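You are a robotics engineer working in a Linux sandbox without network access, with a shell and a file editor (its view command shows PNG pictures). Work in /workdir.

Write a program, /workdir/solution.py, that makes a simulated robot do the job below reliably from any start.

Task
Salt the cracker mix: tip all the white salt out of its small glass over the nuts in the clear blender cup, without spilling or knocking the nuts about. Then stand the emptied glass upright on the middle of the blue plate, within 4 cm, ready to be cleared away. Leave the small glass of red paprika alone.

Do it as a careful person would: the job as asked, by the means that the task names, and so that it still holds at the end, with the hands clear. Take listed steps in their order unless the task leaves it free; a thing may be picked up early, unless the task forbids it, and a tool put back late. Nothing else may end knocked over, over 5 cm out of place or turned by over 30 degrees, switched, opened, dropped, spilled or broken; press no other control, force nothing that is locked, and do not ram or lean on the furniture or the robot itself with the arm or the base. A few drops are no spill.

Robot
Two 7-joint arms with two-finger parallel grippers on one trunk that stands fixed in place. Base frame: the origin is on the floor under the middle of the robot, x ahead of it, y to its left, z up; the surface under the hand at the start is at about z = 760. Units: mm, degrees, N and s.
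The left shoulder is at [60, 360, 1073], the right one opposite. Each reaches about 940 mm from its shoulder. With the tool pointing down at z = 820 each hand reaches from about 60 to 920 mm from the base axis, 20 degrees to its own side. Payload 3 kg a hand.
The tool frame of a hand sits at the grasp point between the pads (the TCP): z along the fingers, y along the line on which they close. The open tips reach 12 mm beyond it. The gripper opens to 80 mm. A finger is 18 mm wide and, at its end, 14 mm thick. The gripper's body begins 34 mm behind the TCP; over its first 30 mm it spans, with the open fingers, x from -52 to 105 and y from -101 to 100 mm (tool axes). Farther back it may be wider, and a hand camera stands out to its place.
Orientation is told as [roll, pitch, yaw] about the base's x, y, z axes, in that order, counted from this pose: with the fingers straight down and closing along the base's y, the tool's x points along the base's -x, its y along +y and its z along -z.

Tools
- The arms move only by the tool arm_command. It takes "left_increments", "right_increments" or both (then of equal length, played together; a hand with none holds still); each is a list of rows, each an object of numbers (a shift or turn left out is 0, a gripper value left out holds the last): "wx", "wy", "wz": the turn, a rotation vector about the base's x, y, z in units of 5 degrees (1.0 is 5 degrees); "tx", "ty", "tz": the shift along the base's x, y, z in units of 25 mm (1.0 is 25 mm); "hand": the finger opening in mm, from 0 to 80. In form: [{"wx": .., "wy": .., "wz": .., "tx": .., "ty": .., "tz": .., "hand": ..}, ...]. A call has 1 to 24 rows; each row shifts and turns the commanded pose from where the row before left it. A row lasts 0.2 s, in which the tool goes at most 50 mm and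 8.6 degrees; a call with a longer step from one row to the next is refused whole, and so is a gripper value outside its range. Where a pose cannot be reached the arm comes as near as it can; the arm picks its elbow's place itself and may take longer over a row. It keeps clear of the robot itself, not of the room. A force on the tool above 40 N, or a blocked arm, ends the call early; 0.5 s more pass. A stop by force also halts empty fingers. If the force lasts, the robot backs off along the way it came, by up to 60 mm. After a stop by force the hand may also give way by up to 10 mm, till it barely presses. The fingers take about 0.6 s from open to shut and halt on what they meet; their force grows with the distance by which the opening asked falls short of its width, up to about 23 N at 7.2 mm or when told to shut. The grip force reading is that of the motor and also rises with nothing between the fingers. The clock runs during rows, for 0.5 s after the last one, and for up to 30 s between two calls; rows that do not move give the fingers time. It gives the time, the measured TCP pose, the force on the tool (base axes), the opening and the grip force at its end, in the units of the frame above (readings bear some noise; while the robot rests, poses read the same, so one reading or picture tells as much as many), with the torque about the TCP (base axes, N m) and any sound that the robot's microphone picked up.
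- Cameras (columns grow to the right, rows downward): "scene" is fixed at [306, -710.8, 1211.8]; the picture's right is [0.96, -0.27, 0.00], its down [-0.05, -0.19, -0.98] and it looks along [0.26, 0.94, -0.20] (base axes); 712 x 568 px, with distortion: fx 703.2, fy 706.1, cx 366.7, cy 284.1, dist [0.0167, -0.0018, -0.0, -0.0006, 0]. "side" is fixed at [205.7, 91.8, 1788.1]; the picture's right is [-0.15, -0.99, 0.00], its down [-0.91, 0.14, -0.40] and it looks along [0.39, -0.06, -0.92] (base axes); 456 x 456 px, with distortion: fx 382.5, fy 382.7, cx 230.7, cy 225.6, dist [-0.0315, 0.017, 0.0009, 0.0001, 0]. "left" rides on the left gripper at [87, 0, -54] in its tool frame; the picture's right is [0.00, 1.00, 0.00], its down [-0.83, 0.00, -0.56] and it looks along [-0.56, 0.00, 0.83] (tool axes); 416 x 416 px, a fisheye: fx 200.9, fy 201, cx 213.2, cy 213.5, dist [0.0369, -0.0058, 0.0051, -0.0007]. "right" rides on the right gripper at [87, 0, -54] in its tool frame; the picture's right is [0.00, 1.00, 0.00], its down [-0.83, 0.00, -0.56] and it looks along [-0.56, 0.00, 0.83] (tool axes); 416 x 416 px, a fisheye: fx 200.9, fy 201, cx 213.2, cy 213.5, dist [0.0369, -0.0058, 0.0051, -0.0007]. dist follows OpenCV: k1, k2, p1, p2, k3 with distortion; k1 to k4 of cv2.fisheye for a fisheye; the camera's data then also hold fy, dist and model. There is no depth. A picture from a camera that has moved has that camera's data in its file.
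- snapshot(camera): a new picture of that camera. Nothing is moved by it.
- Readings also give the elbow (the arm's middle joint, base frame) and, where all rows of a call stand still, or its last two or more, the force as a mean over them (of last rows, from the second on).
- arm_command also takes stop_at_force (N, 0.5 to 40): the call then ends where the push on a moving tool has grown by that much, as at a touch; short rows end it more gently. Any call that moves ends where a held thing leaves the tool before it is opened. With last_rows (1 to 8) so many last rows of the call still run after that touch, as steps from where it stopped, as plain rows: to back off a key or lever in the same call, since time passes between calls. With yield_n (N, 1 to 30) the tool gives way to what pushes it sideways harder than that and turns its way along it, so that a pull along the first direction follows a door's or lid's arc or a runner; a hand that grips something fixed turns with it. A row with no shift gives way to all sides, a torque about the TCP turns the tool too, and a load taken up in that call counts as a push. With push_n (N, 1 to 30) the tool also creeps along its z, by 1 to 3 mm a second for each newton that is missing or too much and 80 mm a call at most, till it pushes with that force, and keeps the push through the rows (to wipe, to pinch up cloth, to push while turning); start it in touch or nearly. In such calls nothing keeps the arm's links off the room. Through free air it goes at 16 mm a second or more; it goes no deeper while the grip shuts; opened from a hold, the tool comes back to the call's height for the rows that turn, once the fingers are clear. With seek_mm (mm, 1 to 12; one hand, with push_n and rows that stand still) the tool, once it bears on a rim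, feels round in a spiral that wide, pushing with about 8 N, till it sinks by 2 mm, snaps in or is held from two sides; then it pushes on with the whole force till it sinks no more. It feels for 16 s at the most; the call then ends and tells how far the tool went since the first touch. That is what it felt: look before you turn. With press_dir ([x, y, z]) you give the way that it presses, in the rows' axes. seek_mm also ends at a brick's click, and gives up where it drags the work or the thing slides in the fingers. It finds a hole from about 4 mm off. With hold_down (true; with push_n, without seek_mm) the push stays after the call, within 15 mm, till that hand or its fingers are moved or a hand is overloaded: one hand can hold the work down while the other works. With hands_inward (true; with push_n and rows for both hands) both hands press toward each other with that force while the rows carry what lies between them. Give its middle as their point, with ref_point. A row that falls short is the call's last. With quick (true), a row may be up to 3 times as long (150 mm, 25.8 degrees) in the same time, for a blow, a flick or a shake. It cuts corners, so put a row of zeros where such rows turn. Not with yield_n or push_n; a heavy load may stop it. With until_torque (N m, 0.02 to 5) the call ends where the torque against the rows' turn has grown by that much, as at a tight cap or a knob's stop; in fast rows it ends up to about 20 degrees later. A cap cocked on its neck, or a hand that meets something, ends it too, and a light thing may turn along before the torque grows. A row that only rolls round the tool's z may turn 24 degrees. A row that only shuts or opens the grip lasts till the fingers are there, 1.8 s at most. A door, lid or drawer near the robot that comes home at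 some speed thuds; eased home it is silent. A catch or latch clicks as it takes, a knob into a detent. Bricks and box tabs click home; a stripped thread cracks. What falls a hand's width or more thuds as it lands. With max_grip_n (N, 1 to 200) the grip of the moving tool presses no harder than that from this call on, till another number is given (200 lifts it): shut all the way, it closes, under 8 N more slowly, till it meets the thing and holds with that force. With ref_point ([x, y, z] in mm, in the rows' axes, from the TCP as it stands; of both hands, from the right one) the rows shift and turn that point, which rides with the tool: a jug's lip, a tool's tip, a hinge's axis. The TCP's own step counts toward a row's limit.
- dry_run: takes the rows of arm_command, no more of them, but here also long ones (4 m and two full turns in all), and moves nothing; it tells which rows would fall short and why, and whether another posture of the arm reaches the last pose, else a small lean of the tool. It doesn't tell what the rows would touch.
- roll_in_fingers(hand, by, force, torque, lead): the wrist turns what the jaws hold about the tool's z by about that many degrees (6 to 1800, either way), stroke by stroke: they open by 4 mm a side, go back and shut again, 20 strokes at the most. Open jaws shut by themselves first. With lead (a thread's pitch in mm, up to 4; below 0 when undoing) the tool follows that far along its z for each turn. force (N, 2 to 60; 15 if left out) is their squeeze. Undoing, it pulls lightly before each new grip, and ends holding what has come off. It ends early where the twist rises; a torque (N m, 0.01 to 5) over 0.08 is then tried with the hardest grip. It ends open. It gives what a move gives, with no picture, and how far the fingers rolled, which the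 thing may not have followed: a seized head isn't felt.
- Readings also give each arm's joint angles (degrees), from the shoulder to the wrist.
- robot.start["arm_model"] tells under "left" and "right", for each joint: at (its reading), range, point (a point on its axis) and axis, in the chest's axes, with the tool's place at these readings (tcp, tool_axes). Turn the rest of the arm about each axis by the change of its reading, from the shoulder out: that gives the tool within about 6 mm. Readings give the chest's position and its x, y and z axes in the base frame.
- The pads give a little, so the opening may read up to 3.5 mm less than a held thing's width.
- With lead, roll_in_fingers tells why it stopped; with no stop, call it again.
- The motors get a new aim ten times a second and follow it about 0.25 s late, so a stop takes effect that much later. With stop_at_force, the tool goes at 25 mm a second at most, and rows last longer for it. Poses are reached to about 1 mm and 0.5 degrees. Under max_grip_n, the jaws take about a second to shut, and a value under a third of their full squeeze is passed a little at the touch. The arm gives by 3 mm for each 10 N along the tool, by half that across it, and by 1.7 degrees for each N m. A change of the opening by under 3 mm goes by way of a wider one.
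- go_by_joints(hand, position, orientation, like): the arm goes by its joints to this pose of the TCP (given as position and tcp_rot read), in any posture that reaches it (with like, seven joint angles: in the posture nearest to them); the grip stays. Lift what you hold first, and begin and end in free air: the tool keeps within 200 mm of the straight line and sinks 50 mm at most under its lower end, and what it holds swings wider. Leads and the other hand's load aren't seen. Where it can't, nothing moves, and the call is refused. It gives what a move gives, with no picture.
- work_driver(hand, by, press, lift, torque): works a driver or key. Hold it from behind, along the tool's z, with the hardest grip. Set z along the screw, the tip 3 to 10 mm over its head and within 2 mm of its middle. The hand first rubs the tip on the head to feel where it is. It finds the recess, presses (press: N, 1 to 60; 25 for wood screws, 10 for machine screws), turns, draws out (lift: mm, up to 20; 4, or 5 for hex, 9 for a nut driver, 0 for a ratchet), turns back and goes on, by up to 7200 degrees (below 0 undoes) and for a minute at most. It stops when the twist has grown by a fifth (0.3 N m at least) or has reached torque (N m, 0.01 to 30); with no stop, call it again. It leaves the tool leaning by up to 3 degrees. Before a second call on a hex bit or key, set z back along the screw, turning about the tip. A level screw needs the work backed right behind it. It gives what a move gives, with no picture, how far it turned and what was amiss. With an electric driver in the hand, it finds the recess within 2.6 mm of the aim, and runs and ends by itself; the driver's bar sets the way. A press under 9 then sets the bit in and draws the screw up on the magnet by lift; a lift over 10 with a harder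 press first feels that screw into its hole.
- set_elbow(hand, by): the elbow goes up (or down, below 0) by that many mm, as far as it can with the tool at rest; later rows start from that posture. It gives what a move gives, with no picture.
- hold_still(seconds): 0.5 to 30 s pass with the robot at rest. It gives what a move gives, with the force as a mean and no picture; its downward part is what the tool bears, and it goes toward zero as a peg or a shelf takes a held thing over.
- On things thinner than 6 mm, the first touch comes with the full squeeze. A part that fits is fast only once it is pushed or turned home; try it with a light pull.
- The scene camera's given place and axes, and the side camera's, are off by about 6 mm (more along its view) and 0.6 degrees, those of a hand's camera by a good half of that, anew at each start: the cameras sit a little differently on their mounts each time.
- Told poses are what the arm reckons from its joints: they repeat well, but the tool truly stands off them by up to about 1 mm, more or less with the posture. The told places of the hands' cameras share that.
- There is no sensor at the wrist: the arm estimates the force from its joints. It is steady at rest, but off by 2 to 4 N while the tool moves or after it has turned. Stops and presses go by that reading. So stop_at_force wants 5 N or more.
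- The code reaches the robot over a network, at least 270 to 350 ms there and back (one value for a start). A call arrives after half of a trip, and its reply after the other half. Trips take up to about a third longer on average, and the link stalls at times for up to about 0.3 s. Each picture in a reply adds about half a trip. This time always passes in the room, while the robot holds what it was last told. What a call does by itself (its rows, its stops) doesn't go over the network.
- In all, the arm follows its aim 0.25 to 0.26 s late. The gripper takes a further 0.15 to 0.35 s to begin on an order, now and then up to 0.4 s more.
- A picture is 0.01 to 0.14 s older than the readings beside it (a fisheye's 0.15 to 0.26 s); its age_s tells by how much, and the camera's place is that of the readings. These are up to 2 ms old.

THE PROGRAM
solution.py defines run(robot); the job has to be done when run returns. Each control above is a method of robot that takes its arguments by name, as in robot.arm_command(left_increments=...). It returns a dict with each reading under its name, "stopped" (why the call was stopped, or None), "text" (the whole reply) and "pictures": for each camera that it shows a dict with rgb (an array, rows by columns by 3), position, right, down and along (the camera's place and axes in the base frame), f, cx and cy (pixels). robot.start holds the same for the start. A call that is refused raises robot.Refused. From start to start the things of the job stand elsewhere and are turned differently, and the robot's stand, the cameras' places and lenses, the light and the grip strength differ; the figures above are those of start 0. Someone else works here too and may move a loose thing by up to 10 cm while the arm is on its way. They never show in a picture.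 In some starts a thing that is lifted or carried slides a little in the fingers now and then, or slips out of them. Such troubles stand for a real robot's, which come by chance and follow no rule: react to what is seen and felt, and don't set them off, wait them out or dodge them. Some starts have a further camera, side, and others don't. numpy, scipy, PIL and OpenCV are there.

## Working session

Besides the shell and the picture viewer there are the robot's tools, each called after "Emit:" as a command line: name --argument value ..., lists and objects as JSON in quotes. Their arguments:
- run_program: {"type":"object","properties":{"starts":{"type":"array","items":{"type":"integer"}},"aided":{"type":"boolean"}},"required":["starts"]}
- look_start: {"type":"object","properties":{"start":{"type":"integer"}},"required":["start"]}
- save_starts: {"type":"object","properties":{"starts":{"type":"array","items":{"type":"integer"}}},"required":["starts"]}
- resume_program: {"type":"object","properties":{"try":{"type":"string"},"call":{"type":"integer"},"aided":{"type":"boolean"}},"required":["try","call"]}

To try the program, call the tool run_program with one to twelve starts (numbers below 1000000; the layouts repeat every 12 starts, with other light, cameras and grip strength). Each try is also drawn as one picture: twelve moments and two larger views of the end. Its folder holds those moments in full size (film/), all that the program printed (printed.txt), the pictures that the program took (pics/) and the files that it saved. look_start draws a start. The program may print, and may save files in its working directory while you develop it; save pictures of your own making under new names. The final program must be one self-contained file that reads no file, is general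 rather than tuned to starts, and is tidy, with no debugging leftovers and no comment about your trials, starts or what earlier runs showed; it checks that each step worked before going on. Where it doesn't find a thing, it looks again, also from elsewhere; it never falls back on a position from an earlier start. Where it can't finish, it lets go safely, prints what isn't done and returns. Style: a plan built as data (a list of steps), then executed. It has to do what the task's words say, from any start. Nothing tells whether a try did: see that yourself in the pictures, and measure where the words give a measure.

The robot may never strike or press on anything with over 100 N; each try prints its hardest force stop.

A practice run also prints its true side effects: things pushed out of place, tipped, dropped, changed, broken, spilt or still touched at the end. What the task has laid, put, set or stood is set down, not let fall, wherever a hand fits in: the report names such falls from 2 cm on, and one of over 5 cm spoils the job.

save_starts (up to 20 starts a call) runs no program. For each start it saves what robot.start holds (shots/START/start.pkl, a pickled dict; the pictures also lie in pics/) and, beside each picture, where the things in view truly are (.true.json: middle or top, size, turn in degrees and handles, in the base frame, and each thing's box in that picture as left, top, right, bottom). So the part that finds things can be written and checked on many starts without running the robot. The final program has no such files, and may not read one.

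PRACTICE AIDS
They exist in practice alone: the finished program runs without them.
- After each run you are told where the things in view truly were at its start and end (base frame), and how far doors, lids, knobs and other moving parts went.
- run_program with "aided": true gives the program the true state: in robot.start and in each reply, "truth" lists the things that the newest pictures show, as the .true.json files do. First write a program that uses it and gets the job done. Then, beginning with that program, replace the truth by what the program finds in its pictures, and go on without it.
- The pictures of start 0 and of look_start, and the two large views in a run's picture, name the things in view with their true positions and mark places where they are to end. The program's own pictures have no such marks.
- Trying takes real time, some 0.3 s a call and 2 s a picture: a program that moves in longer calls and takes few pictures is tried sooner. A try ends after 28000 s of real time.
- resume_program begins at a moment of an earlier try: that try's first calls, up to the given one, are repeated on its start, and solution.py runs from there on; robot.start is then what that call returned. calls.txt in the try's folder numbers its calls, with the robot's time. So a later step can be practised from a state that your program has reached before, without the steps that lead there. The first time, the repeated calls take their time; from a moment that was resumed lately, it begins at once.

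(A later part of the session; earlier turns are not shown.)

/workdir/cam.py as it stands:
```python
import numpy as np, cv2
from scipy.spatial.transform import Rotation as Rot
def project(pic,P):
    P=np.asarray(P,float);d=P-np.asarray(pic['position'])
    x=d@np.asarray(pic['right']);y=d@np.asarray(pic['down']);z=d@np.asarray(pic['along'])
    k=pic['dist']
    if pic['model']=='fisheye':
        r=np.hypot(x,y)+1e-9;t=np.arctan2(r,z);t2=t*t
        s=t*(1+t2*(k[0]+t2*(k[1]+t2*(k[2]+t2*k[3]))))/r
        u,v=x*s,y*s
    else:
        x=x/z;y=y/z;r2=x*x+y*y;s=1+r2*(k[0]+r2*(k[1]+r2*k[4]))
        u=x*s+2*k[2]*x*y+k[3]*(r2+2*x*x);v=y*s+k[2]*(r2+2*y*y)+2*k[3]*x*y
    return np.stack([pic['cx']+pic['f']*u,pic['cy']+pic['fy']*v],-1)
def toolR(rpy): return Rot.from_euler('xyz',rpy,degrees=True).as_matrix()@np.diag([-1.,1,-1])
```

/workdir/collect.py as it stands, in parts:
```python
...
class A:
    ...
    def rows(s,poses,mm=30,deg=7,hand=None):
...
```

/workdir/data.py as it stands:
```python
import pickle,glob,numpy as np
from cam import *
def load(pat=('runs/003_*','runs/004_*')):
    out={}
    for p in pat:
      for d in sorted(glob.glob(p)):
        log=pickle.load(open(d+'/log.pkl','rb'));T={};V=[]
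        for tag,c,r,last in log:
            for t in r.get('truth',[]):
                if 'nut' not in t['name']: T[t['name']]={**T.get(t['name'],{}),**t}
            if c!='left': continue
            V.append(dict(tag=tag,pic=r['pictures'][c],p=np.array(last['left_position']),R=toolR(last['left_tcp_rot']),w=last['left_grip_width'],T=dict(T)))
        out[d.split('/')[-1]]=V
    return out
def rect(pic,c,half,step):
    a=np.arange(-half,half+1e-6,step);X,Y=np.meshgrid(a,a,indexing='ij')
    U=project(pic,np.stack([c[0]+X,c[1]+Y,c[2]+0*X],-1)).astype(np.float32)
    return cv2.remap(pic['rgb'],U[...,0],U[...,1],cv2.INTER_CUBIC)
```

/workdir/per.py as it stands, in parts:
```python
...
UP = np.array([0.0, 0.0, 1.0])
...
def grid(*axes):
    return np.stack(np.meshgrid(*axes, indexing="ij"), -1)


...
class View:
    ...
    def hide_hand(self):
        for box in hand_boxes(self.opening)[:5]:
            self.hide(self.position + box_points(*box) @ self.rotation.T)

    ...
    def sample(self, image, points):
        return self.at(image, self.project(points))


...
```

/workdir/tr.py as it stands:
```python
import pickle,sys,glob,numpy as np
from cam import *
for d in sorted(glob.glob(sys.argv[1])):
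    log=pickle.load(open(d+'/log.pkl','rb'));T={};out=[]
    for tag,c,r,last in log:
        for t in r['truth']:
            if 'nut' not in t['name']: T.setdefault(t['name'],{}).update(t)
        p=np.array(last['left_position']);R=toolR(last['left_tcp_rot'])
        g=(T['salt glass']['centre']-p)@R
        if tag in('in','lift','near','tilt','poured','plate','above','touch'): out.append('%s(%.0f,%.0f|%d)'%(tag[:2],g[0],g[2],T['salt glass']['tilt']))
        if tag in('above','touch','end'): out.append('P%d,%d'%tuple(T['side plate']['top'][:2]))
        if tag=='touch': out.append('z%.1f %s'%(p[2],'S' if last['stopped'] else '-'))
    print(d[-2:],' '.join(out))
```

```bash
cd /workdir && cat > t15.py <<'E'
from data import *
D=load();rows=[]
for tag in ('lift','near','tilt','poured','back','plate','above'):
    r=[]
    for k,V in list(D.items())[:9]:
        v=[v for v in V if v['tag']==tag]
        im=v[0]['pic']['rgb'][235:365,148:278,::-1] if v else np.zeros((130,130,3),np.uint8)
        r.append(cv2.resize(im,(208,208),interpolation=cv2.INTER_CUBIC))
    rows.append(np.hstack(r))
cv2.imwrite('v/z.png',np.vstack(rows))
import json,glob
for f in sorted(glob.glob('shots/*/pics/000_left.true.json')):
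    d=json.load(open(f)); d=d if isinstance(d,list) else d.get('things',d)
    print(f.split('/')[1],[(t['name'],t.get('foot_top_z') or t.get('top')) for t in d if 'nut' not in t['name']],pickle.load(open(f.split('/pics')[0]+'/start.pkl','rb'))['chest position'])
E
python3 t15.py
```

```text
0 [('salt glass', [788.0, 844.0]), ('blender cup', [788.0, 888.0]), ('side plate', [448.0, 185.0, 766.0]), ('side plate', [760.0, 780.0]), ('blender beater', None)] [0.1, -0.0, 1073.0]
1 [('salt glass', [788.0, 844.0]), ('blender cup', [788.0, 888.0]), ('side plate', [511.0, -88.0, 766.0])] [-0.1, -0.1, 1073.0]
10 [('salt glass', [788.0, 844.0]), ('blender cup', [788.0, 888.0]), ('side plate', [480.0, 180.0, 766.0]), ('blender beater', None), ('black blender lid', [760.0, 806.0])] [-0.1, 0.1, 1073.0]
11 [('salt glass', [788.0, 844.0]), ('blender cup', [788.0, 888.0]), ('side plate', [525.0, -162.0, 766.0])] [-0.1, 0.1, 1073.2]
12 [('salt glass', [788.0, 844.0]), ('blender cup', [788.0, 888.0]), ('side plate', [448.0, 185.0, 766.0])] [-0.0, 0.1, 1073.0]
13 [('salt glass', [788.0, 844.0]), ('blender cup', [788.0, 888.0]), ('side plate', [511.0, -88.0, 766.0])] [0.1, 0.0, 1072.9]
14 [('salt glass', [788.0, 844.0]), ('blender cup', [788.0, 888.0]), ('side plate', [477.0, 379.0, 766.0])] [-0.0, -0.0, 1073.0]
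15 [('salt glass', [788.0, 844.0]), ('blender cup', [788.0, 888.0]), ('side plate', [443.0, 107.0, 766.0])] [0.1, -0.1, 1072.9]
16 [('salt glass', [788.0, 844.0]), ('blender cup', [788.0, 888.0]), ('side plate', [502.0, -38.0, 766.0])] [-0.0, -0.0, 1073.1]
17 [('salt glass', [788.0, 844.0]), ('blender cup', [788.0, 888.0]), ('side plate', [454.0, 132.0, 766.0])] [0.1, -0.1, 1073.0]
18 [('salt glass', [788.0, 844.0]), ('blender cup', [788.0, 888.0]), ('side plate', [545.0, -51.0, 766.0])] [-0.1, 0.0, 1072.9]
19 [('salt glass', [788.0, 844.0]), ('blender cup', [788.0, 888.0]), ('side plate', [520.0, -109.0, 766.0]), ('blender beater', None), ('black blender lid', [760.0, 806.0])] [0.0, -0.1, 1073.1]
2 [('salt glass', [788.0, 844.0]), ('blender cup', [788.0, 888.0]), ('side plate', [477.0, 379.0, 766.0]), ('side plate', [760.0, 780.0])] [-0.2, -0.1, 1072.9]
3 [('salt glass', [788.0, 844.0]), ('blender cup', [788.0, 888.0]), ('side plate', [443.0, 107.0, 766.0]), ('side plate', [760.0, 780.0])] [-0.1, -0.1, 1073.0]
4 [('salt glass', [788.0, 844.0]), ('blender cup', [788.0, 888.0]), ('side plate', [502.0, -38.0, 766.0]), ('blender beater', None), ('black blender lid', [760.0, 806.0])] [0.1, -0.1, 1073.0]
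5 [('salt glass', [788.0, 844.0]), ('blender cup', [788.0, 888.0]), ('side plate', [454.0, 132.0, 766.0]), ('teaspoon', [788.0, 802.0])] [-0.1, -0.2, 1073.0]
6 [('salt glass', [788.0, 844.0]), ('blender cup', [788.0, 888.0]), ('side plate', [545.0, -51.0, 766.0])] [0.1, -0.1, 1072.9]
7 [('salt glass', [788.0, 844.0]), ('blender cup', [788.0, 888.0]), ('side plate', [520.0, -109.0, 766.0]), ('teaspoon', [788.0, 802.0])] [-0.0, 0.1, 1072.9]
8 [('salt glass', [788.0, 844.0]), ('blender cup', [788.0, 888.0]), ('side plate', [512.0, 59.0, 766.0])] [0.0, 0.1, 1073.1]
9 [('salt glass', [788.0, 844.0]), ('blender cup', [788.0, 888.0]), ('side plate', [452.0, 58.0, 766.0]), ('blender beater', None), ('black blender lid', [760.0, 806.0])] [-0.2, 0.3, 1072.9]
```

View /workdir/v/z.png

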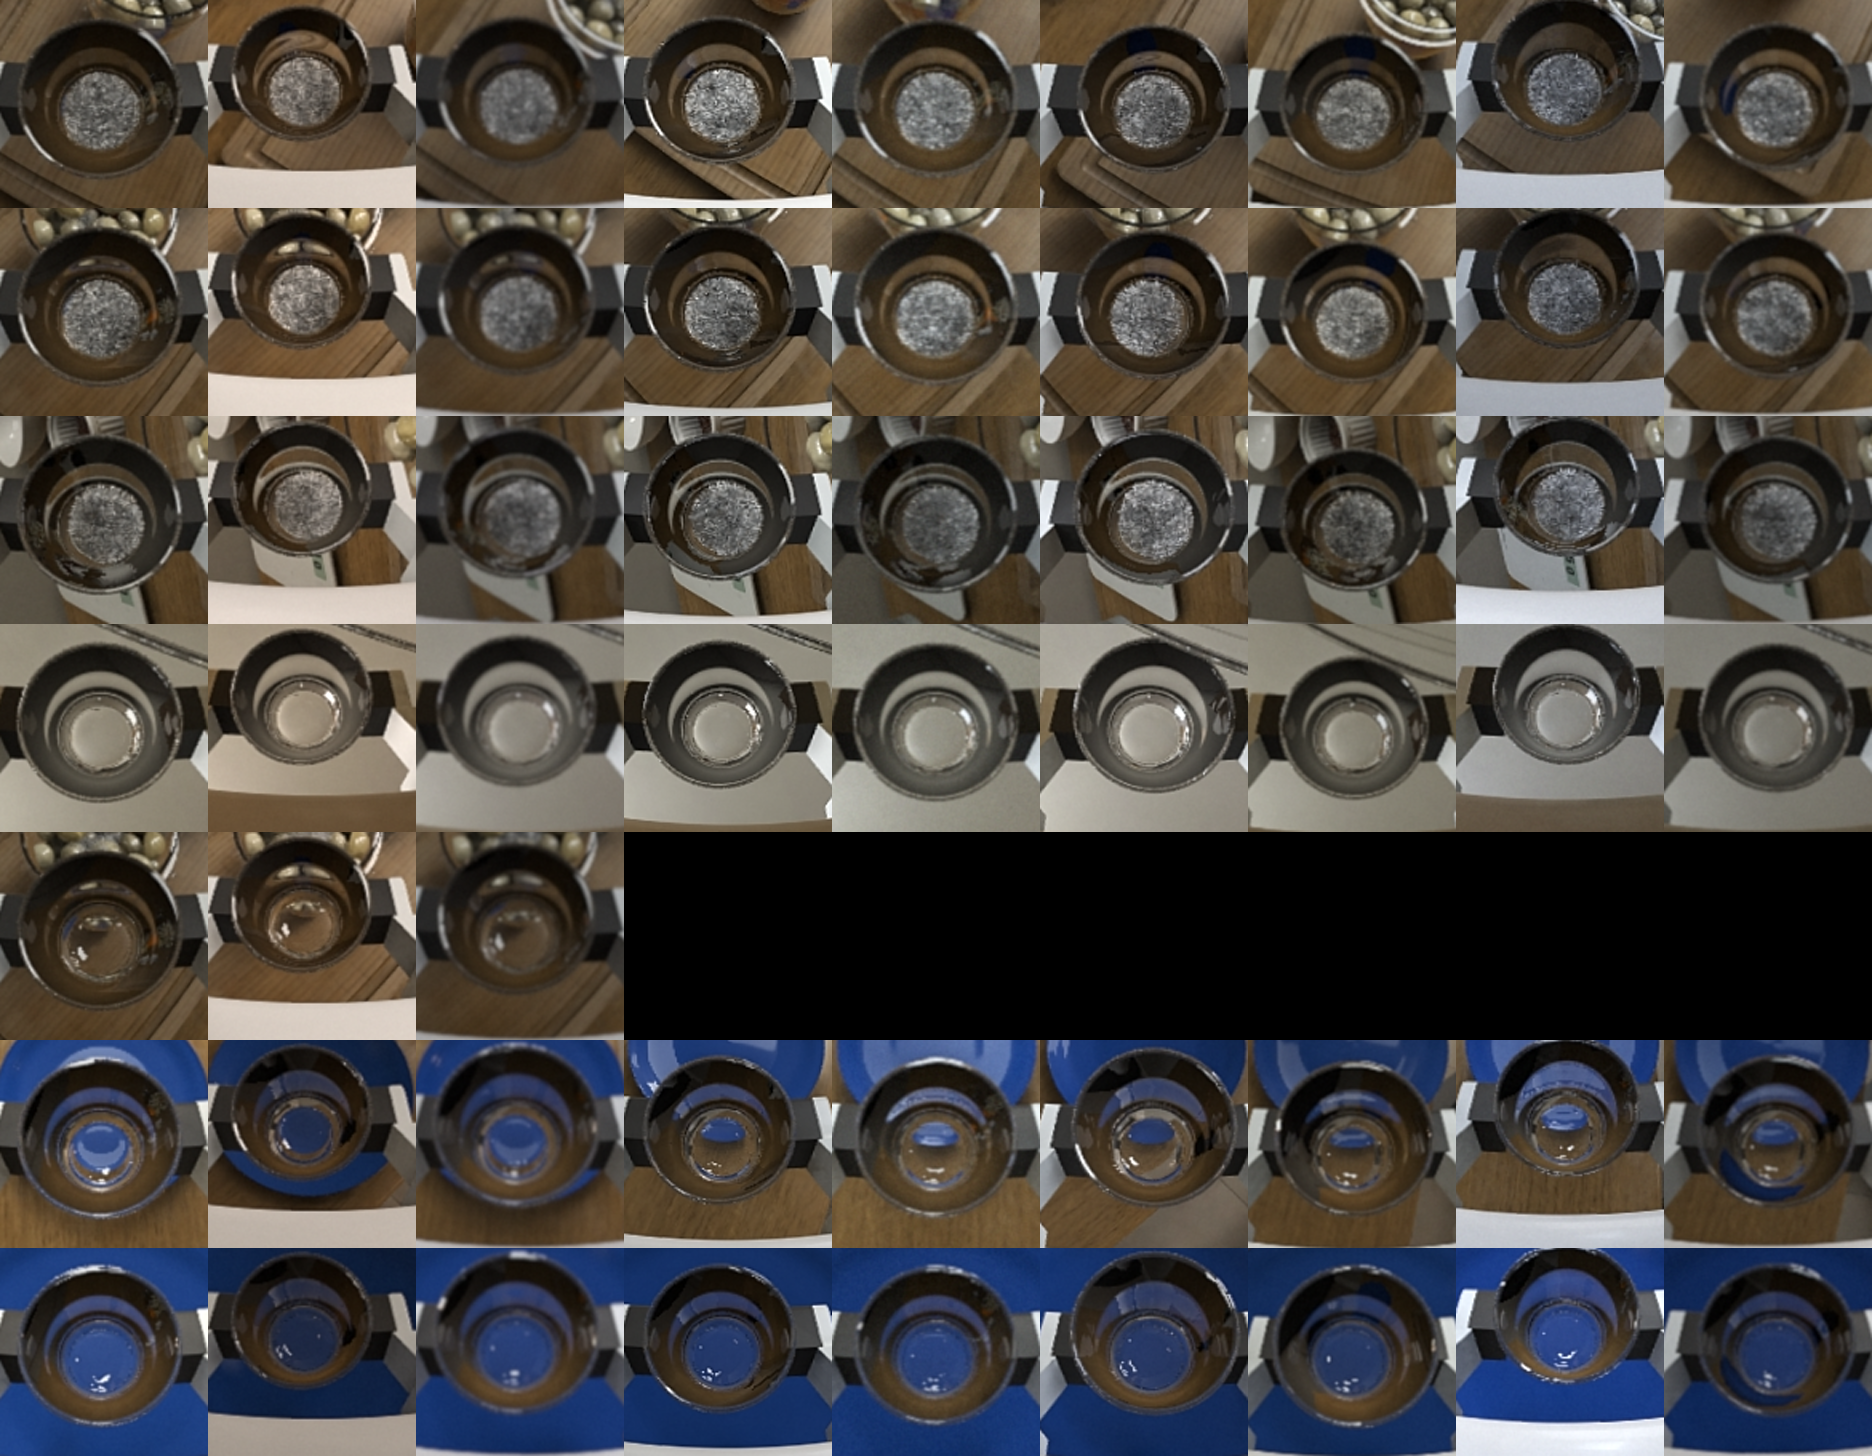

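```bash
cd /workdir && python3 tr.py 'runs/004_*'; cat runs/004_start32/dbg.txt | cut -c1-260; cat runs/004_start32/printed.txt | head -30
```

```text
24 in(-12,8|0) li(-12,8|0) ne(-12,8|1) ti(-12,8|60) po(-13,8|127) pl(-13,8|0) ab(-12,8|1) P448,185 to(-13,8|1) P448,185 z808.7 S P448,185
25 in(-11,8|0) li(-11,8|0) ne(-11,8|1) ti(-12,9|61) po(-12,8|127) pl(-11,8|0) ab(-11,8|0) P511,-88 to(-11,8|0) P511,-88 z807.5 S P511,-88
26 in(-12,8|0) li(-14,9|1) ne(-13,9|1) ti(-9,9|61) po(-10,8|129) pl(-7,7|1) ab(-5,6|2) P477,379 to(-5,6|2) P477,379 z801.9 S P477,379
27 in(-11,8|0) li(-12,8|1) ne(-12,8|0) ti(-11,7|61) po(-12,8|128) pl(-5,4|2) ab(-1,3|2) P443,107 to(-2,3|2) P443,107 z797.6 S P443,108
28 in(-10,7|0) li(-11,7|0) ne(-12,9|0) ti(-13,8|61) po(-12,9|128) pl(-12,8|1) ab(-12,9|1) P502,-38 to(-11,8|1) P502,-38 z808.4 S P502,-38
29 in(-11,7|0) li(-11,7|1) ne(-10,7|1) ti(-10,8|61) po(-11,8|127) pl(-9,7|1) ab(-8,7|1) P454,132 to(-8,7|1) P454,132 z804.7 S P454,132
30 in(-12,7|0) li(-12,7|0) ne(-12,8|0) ti(-13,8|61) po(-12,8|128) pl(-12,8|0) ab(-13,7|0) P545,-51 to(-13,7|0) P545,-51 z808.6 S P545,-51
31 in(-11,7|0) li(-11,7|0) ne(-11,8|0) ti(-9,5|61) po(-5,4|129) pl(0,1|2) ab(0,2|3) P520,-109 to(-0,1|3) P520,-109 z795.8 - P520,-100
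32 in(-12,7|0) li(-10,6|1) ne(-10,7|1) ti(-10,7|60) po(-11,6|128) pl(-0,3|5) ab(0,3|5) P512,59 to(-1,4|5) P512,59 z797.1 - P511,64
33 in(-12,8|0) li(-10,7|0) ne(-11,8|0) ti(-12,8|61) po(-10,7|127) pl(0,3|8) ab(1,4|8) P452,58 to(1,4|7) P452,58 z796.2 - P450,65
34 in(-11,8|0) li(-12,8|1) ne(-11,8|1) ti(-10,8|61) po(-9,9|127) pl(-11,9|1) ab(-12,9|1) P480,180 to(-12,8|1) P480,180 z808.1 S P480,180
35 in(-12,7|0) li(-11,7|1) ne(-11,7|1) ti(-12,8|61) po(-11,7|128) pl(-11,8|1) ab(-11,7|1) P525,-162 to(-12,7|1) P525,-162 z807.8 S P525,-162
survey t 2.9 [690.2, 90.1, 1040.3] q [44, 16, -22, 114, 59, 26, 106] w 79.9 0.2 F [4.1, 0.9, 3.3] None [] []
     survey glass [796.0, -5.0, 816.0] 0 in tool [-35.8 -21.1 262.3] cup [798.0, -99.0, 838.0] plate [512.0, 59.0, 766.0]
survey2 t 4.9 [789.7, 130.4, 1019.1] q [28, 31, -18, 93, 72, 42, 85] w 79.9 0.0 F [4.5, 2.0, 2.5] None [] []
    miss [-0.3  0.4 -0.9] 0.3
     survey2 glass [796.0, -5.0, 816.0] 0 in tool [-70.4  63.2 225.1] cup [798.0, -99.0, 838.0] plate [512.0, 59.0, 766.0]
DRY {'stopped': None, 'text': 'every row is in reach', 'every row is in reach': '', 'pictures': {}}
hover t 7.7 [785.5, 14.0, 935.9] q [27, 43, -6, 86, 107, 38, 56] w 58.0 0.1 F [4.2, 3.1, 2.7] None [] []
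    miss [ 0.4 -0.1  0.9] 0.1
     hover glass [796.0, -5.0, 816.0] 0 in tool [-100.6    0.4   68.8] cup [798.0, -99.0, 838.0] plate [512.0, 59.0, 766.0]
low t 10.0 [777.0, 26.4, 838.2] q [24, 52, -4, 85, 114, 40, 45] w 58.0 0.1 F [5.0, 2.1, 2.9] None [] []
    miss [-0.7 -0.8  0.2] 0.1
     low glass [796.0, -5.0, 816.0] 0 in tool [-5.4 -1.1 42.5] cup [798.0, -99.0, 838.0] plate [512.0, 59.0, 766.0]
in t 12.1 [795.4, -3.4, 829.5] q [26, 58, -5, 76, 112, 38, 50] w 58.0 0.1 F [4.4, 3.3, 3.3] None [] []
    miss [ 0.4 -0.1 -0.5] 0.2
     in glass [796.0, -5.0, 816.0] 0 in tool [-11.6   0.3   7.1] cup [798.0, -99.0, 838.0] plate [512.0, 59.0, 766.0]
shut t 14.4 [795.4, -3.2, 829.3] q [26, 58, -5, 76, 113, 38, 50] w 39.1 31.8 F [4.3, 3.0, 3.4] None [] []
lift t 17.3 [787.5, 9.9, 954.5] q [28, 42, -7, 86, 106, 38, 58] w 38.7 31.2 F [4.1, 2.6, 1.7] None [] []
    miss [-0.1  0.1 -0.5] 0.4
     lift glass [788.0, 8.0, 943.0] 1 in tool [-9.8  0.5  6.4] cup [798.0, -99.0, 838.0] plate [512.0, 59.0, 766.0]
near t 19.3 [727.8, -21.2, 965.7] q [34, 34, -4, 95, 130, 23, 43] w 38.7 31.3 F [4.7, 2.3, 2.9] None [] []
    miss [ 0.2 -0.1  0.7] 0.3
     near glass [729.0, -23.0, 954.0] 1 in tool [-9.8  0.3  6.7] cup [798.0, -99.0, 838.0] plate [512.0, 59.0, 766.0]
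tilt t 23.3 [823.0, -83.9, 938.3] q [40, 60, -14, 61, 82, 19, 31] w 38.7 30.9 F [5.0, 2.7, 1.4] None [] []
    miss [-0.5 -0.8 -0.3] 0.2
     tilt glass [832.0, -80.0, 931.0] 60 in tool [-10.2   0.7   6.7] cup [798.0, -99.0, 838.0] plate [512.0, 59.0, 766.0]
tilt2 t 26.0 [820.1, -93.6, 934.8] q [41, 61, -15, 60, 81, 19, -3] w 38.7 31.4 F [5.6, 3.1, -0.2] None [] []
    miss [ 0.  -0.2 -0.6] 0.4
pour t 31.6 [805.3, -100.3, 932.2] q [35, 59, -2, 61, 106, 14, -87] w 38.7 31.0 F [3.6, 2.0, -2.2] None [] []
pour t 32.7 [805.3, -100.4, 932.9] q [35, 58, -1, 61, 110, 14, -93] w 38.7 30.6 F [3.5, 2.6, -2.6] None [] []
    miss [0.9 1.2 0.5] 0.3
     poured glass [815.0, -105.0, 939.0] 128 in tool [-10.8   0.1   6.5] cup [798.0, -99.0, 838.0] plate [512.0, 59.0, 766.0]
back t 40.6 [727.2, -20.8, 964.8] q [31, 34, -1, 95, 130, 21, 41] w 36.7 31.2 F [4.9, 2.6, 2.8] None [] []
    miss [-0.4  0.3 -0.2] 0.4
carry t 43.0 [486.2, 185.5, 965.7] q [15, -3, -10, 150, 90, 61, 37] w 36.4 30.2 F [4.6, 1.3, 2.6] None [] []
    miss [-0.2 -1.   0.7] 0.9
     plate glass [488.0, 183.0, 964.0] 5 in tool [-0.4 -1.3  3.3] cup [798.0, -99.0, 838.0] plate [512.0, 59.0, 766.0]
above t 45.7 [511.9, 59.4, 852.0] q [23, 22, -1, 136, 112, 56, 23] w 36.4 29.3 F [4.0, 2.4, 3.1] None [] []
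    miss [-0.1  0.4 -1. ] 0.3
     above glass [513.0, 57.0, 851.0] 5 in tool [ 0.1 -0.6  2.8] cup [798.0, -99.0, 838.0] plate [512.0, 59.0, 766.0]
near t 47.9 [512.6, 58.8, 816.8] q [24, 28, -3, 133, 114, 58, 19] w 36.4 29.6 F [3.8, 2.2, 2.7] None [] []
    miss [ 0.6 -0.2  0.8] 0.3
touch t 53.0 [512.5, 59.1, 797.1] q [24, 31, -2, 132, 115, 59, 17] w 36.4 29.7 F [-0.9, 0.1, 3.1] None [] []
    miss [0.5 0.1 1.1] 0.2
     touch glass [514.0, 56.0, 795.0] 5 in tool [-0.6 -0.9  3.9] cup [798.0, -99.0, 838.0] plate [512.0, 59.0, 766.0]
open t 55.1 [512.3, 59.2, 795.9] q [24, 31, -2, 132, 115, 59, 17] w 70.4 0.0 F [-0.5, -0.2, -0.1] None [] []
away t 57.6 [505.4, 93.6, 915.2] q [22, 10, -4, 142, 105, 56, 30] w 70.4 0.2 F [1.7, -0.1, -1.3] None [] []
    miss [-0.   0.1 -0.7] 0.1
     end glass [515.0, 60.0, 794.0] 0 in tool [-96.4  -2.5  81.3] cup [798.0, -99.0, 838.0] plate [511.0, 64.0, 766.0]
az -60 clear 24.7 slack 84.4
```

```bash
cd /workdir && cat kin.py; cat t6.py t7.py
```

```text
import numpy as np, pickle
from scipy.spatial.transform import Rotation as Rot
from scipy.optimize import least_squares
st=pickle.load(open('/workdir/shots/0/start.pkl','rb'))
M=st['arm_model']['left']
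AT=np.array(M['at']); RG=np.array(M['range']); PT=np.array(M['point'])+[0,0,1073]; AX=np.array(M['axis']); AX/=np.linalg.norm(AX,axis=1)[:,None]
TCP=np.array(M['tcp'])+[0,0,1073]; TA=np.array(M['tool_axes']).T
def rod(a,t):
    K=np.array([[0,-a[2],a[1]],[a[2],0,-a[0]],[-a[1],a[0],0]])
    return np.eye(3)+np.sin(t)*K+(1-np.cos(t))*K@K
def fk(q,full=False):
    R=np.eye(3);t=np.zeros(3);pts=[];axs=[]
    for i in range(7):
        pts.append(R@PT[i]+t);axs.append(R@AX[i])
        Ri=rod(AX[i],np.radians(q[i]-AT[i]))
        t=R@(PT[i]-Ri@PT[i])+t;R=R@Ri
    if full: return R@TCP+t,R@TA,np.array(pts),np.array(axs)
    return R@TCP+t,R@TA
def ik(p,R,q0,w=0.02,margin=3):
    def f(q):
        a,b=fk(q)
        return np.r_[a-p,Rot.from_matrix(b@R.T).as_rotvec()*300,(q-q0)*w]
    r=least_squares(f,np.clip(q0,RG[:,0]+margin+.1,RG[:,1]-margin-.1),bounds=(RG[:,0]+margin,RG[:,1]-margin))
    return r.x,np.linalg.norm(r.fun[:6])
def grasp_R(az,th):
    a,t=np.radians([az,th])
    f=np.array([np.cos(a),np.sin(a),0]);u=np.array([0,0,1.])
    z=f*np.sin(t)-u*np.cos(t);x=f*np.cos(t)+u*np.sin(t)
    return np.c_[x,np.cross(z,x),z]
def box(lo,hi,s=6):
    g=np.meshgrid(*[np.linspace(a,b,max(2,int(np.ceil((b-a)/s))+1)) for a,b in zip(lo,hi)],indexing='ij')
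    P=np.stack(g,-1).reshape(-1,3)
    return P[((P==lo)|(P==hi)).any(1)]
def hand_pts(w):
    h=w/2
    return np.vstack([box([-30,-102,-100],[30,102,-34]),box([-52,-25,-85],[-28,25,-34]),box([68,-16,-75],[105,16,-36]),box([30,-8,-110],[80,8,-60]),
      box([-9,h,-10],[9,h+14,12],4),box([-9,-h-14,-10],[9,-h,12],4),box([-10,h,-36],[10,h+26,-10],4),box([-10,-h-26,-36],[10,-h,-10],4),box([-45,-45,-260],[45,45,-100],12)])
def cup_dist(P,c):
    r=np.hypot(P[:,0]-c[0],P[:,1]-c[1]);z=P[:,2]
    rad=52-(888-np.minimum(z,888))*0.12
    return np.hypot(np.maximum(r-rad,0),np.maximum(z-888,0))+np.minimum(np.maximum(r-rad,z-888),0)
LAY=[((731,79),(748,-49)),((746,39),(798,-49)),((881,53),(798,-49)),((823,-56),(798,-149)),((878,-9),(848,-99)),((734,40),(798,-99)),((891,40),(848,-99)),((723,-22),(798,-149)),((796,-5),(798,-99)),((851,32),(798,-99)),((730,-2),(798,-149)),((792,-58),(798,-149))]
def hand_pts(w):
    h=w/2
    A=np.array([[0,1,0],[-.83,0,-.56],[-.56,0,.83]])
    return np.vstack([box([-22,-102,-105],[22,102,-34]),box([-52,-21,-84],[-22,21,-43]),box([-14,-14,-27],[14,14,1],4)@A+[87,0,-54],
      box([-4,-4,0],[4,4,1])+[70,0,-82],box([-4,-4,0],[4,4,1])+[55,0,-88],box([-4,-4,0],[4,4,1])+[40,0,-94],
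      box([-9,h,-10],[9,h+14,12],4),box([-9,-h-14,-10],[9,-h,12],4),box([-10,h+6,-36],[10,h+26,-10],4),box([-10,-h-26,-36],[10,-h-6,-10],4),box([-45,-45,-260],[45,45,-100],12),box([-78,0,-155],[0,78,-110],12)])
def Rz(a): return rod([0,0,1],np.radians(a))
def Ry(a): return rod([0,1,0],np.radians(a))
from kin import *
import json,glob
np.set_printoptions(precision=0,suppress=True,linewidth=200)
PL=[]
for s in range(12):
    p=None
    for ss in (s,s+12):
      for f in glob.glob(f'shots/{ss}/pics/*.true.json'):
        for t in json.load(open(f))['things']:
            if t['name']=='side plate': p=t.get('top',t.get('centre'))[:2]
    PL.append(p)
print(PL)
for pl in [(443,107),(477,379),(512,-60),(400,430),(420,0),(600,200)]:
  sd=np.degrees(np.arctan2(pl[1]-360,pl[0]-60))
  for inw in (30,45,60):
    q=np.array([30,46,3,77,114,17,55.]);p0=np.array([778,-68,965.]);a0=-50;az=sd-inw;em=0
    for t in np.linspace(0,1,8):
        q,e=ik(p0+(np.array([*pl,965])-p0)*t,grasp_R(a0+(az-a0)*t,66),q);em=max(em,e)
    for z in (920,870,808):
        q,e=ik(np.array([*pl,z]),grasp_R(az,66),q);em=max(em,e)
    _,_,pts,_=fk(q,True)
    print(pl,'inward',inw,'az %.0f'%az,'err %.1f'%em,q,'wrist',pts[4],'elbow',pts[3])
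from cam import *
import pickle
ims=[]
for s in range(12):
    st=pickle.load(open(f'shots/{s}/start.pkl','rb'));pic=st['pictures']['left']
    p=np.array(st['left_position']);R=toolR(st['left_tcp_rot'])
    print(s,np.round((pic['position']-p)@R,1),np.round(pic['along']@R,3),pic['f'],pic['cx'],pic['cy'])
    im=cv2.resize(pic['rgb'][240:370,60:370,::-1],None,fx=2,fy=2,interpolation=cv2.INTER_CUBIC)
    for sg in (1,-1):
        C=np.array([[9,40*sg,12],[-9,40*sg,12],[-9,40*sg,-8],[9,40*sg,-8],[9,40*sg,12],[9,54*sg,12],[9,54*sg,-8],[9,40*sg,-8]])
        U=(project(pic,p+C@R.T)-[60,240]+.5)*2-.5
        cv2.polylines(im,[np.round(U*16).astype(np.int32)],False,(0,255,255),1,cv2.LINE_AA,4)
    ims.append(im)
cv2.imwrite('v/z.png',np.vstack([np.hstack(ims[i:i+3]) for i in range(0,12,3)]))
```

```bash
cd /workdir && cat > t16.py <<'E'
from data import *
from per import *
import time,pickle
np.set_printoptions(precision=2,suppress=True,linewidth=220)
D=load();OFF=pickle.load(open('off.pkl','rb'))
def disc(r,s):
    P=grid(np.arange(-r,r+.1,s),np.arange(-r,r+.1,s),[0.]).reshape(-1,3);return P[np.linalg.norm(P,axis=1)<=r]
for tag in('start','survey','survey2','hover','low','in','lift','near','back','plate','above','end'):
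    A=[]
    for k,V in D.items():
        for v in V:
            if v['tag']!=tag: continue
            w=View(v['pic'],v['p'],v['R'],v['w']);w.hide_hand();w.origin=w.origin+v['R']@OFF[k]
            blue=w.log[...,2]-w.log[...,0]
            wood=np.percentile(blue[w.free>0],25)
            white=np.median(blue[385:405,170:250])
            g=np.array(v['T']['salt glass']['centre'])+[0,0,28]
            c=np.array(v['T']['blender cup']['centre'])+[0,0,50]
            s=w.sample(blue,g+disc(9,1)-43*UP);pp=w.sample(blue,c+[70,-105,-44-43]+disc(9,1))
            n=w.sample(blue,c+[3,0,-16]+disc(36,2))
            A.append([wood,white,wood-white,np.median(s)-wood,np.percentile(s,70)-wood,np.median(s)-white,np.percentile(pp,70)-wood,np.median(n)-wood])
    A=np.array(A);print(tag,'wood white w-w | salt-wood s70-wood salt-white | pap-wood nuts-wood');print('  min',A.min(0));print('  med',np.median(A,0));print('  max',A.max(0))
E
python3 t16.py
```

```text
start wood white w-w | salt-wood s70-wood salt-white | pap-wood nuts-wood
  min [-0.78 -0.23 -0.58  0.5   0.55 -0.07  0.41  0.4 ]
  med [-0.68 -0.13 -0.55  0.61  0.62  0.05  0.48  0.45]
  max [-0.62 -0.07 -0.53  0.65  0.66  0.09  0.55  0.52]
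survey wood white w-w | salt-wood s70-wood salt-white | pap-wood nuts-wood
  min [-0.8  -0.1  -0.72  0.45  0.6  -0.24  0.32  0.4 ]
  med [-0.69  0.   -0.68  0.64  0.66 -0.04  0.36  0.42]
  max [-0.59  0.06 -0.65  0.68  0.68  0.02  0.49  0.46]
survey2 wood white w-w | salt-wood s70-wood salt-white | pap-wood nuts-wood
  min [-0.75 -0.08 -0.71  0.5   0.59 -0.21  0.34  0.35]
  med [-0.64  0.01 -0.65  0.62  0.64 -0.03  0.51  0.4 ]
  max [-0.56  0.06 -0.61  0.65  0.66  0.01  0.6   0.43]
hover wood white w-w | salt-wood s70-wood salt-white | pap-wood nuts-wood
  min [-0.65 -0.1  -0.63  0.48  0.48 -0.04  0.2   0.21]
  med [-0.54  0.01 -0.54  0.52  0.52 -0.01  0.27  0.27]
  max [-0.46  0.08 -0.49  0.59  0.6   0.02  0.48  0.34]
low wood white w-w | salt-wood s70-wood salt-white | pap-wood nuts-wood
  min [-0.71 -0.1  -0.65  0.47  0.48 -0.04  0.06  0.22]
  med [-0.55  0.01 -0.55  0.55  0.55 -0.02  0.35  0.3 ]
  max [-0.47  0.08 -0.49  0.61  0.61  0.02  0.41  0.38]
in wood white w-w | salt-wood s70-wood salt-white | pap-wood nuts-wood
  min [-0.74 -0.1  -0.64  0.5   0.5  -0.04  0.04  0.19]
  med [-0.57  0.01 -0.55  0.55  0.56 -0.    0.31  0.29]
  max [-0.47  0.08 -0.49  0.62  0.63  0.02  0.47  0.61]
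lift wood white w-w | salt-wood s70-wood salt-white | pap-wood nuts-wood
  min [-0.63 -0.1  -0.62  0.47  0.47 -0.02  0.16  0.19]
  med [-0.54  0.01 -0.54  0.53  0.54 -0.    0.28  0.27]
  max [-0.46  0.08 -0.47  0.6   0.6   0.02  0.41  0.31]
near wood white w-w | salt-wood s70-wood salt-white | pap-wood nuts-wood
  min [-0.67 -0.1  -0.57  0.49  0.49 -0.03  0.12  0.22]
  med [-0.53  0.   -0.52  0.53  0.53 -0.    0.17  0.26]
  max [-0.44  0.08 -0.49  0.55  0.56  0.02  0.2   0.28]
back wood white w-w | salt-wood s70-wood salt-white | pap-wood nuts-wood
  min [-0.67 -0.1  -0.57  0.08  0.15 -0.44  0.14  0.26]
  med [-0.6  -0.05 -0.55  0.11  0.17 -0.44  0.18  0.26]
  max [-0.52  0.   -0.52  0.13  0.17 -0.44  0.19  0.27]
plate wood white w-w | salt-wood s70-wood salt-white | pap-wood nuts-wood
  min [-0.77 -0.12 -0.66  0.09  0.84 -0.35  0.07  0.2 ]
  med [-0.53 -0.01 -0.5   0.41  1.13 -0.06  0.28  0.32]
  max [-0.37  0.07 -0.44  1.51  1.52  0.85  0.44  0.47]
above wood white w-w | salt-wood s70-wood salt-white | pap-wood nuts-wood
  min [-0.77 -0.13 -0.65  1.47  1.48  0.83 -0.11  0.38]
  med [-0.61 -0.01 -0.61  1.53  1.54  0.93  0.25  0.48]
  max [-0.48  0.07 -0.55  1.62  1.63  1.04  0.69  0.69]
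end wood white w-w | salt-wood s70-wood salt-white | pap-wood nuts-wood
  min [-0.77 -0.12 -0.65  1.36  1.37  0.79  0.08  0.29]
  med [-0.55 -0.01 -0.5   1.4   1.41  0.87  0.14  0.4 ]
  max [-0.38  0.06 -0.45  1.52  1.53  0.94  0.36  0.57]
```

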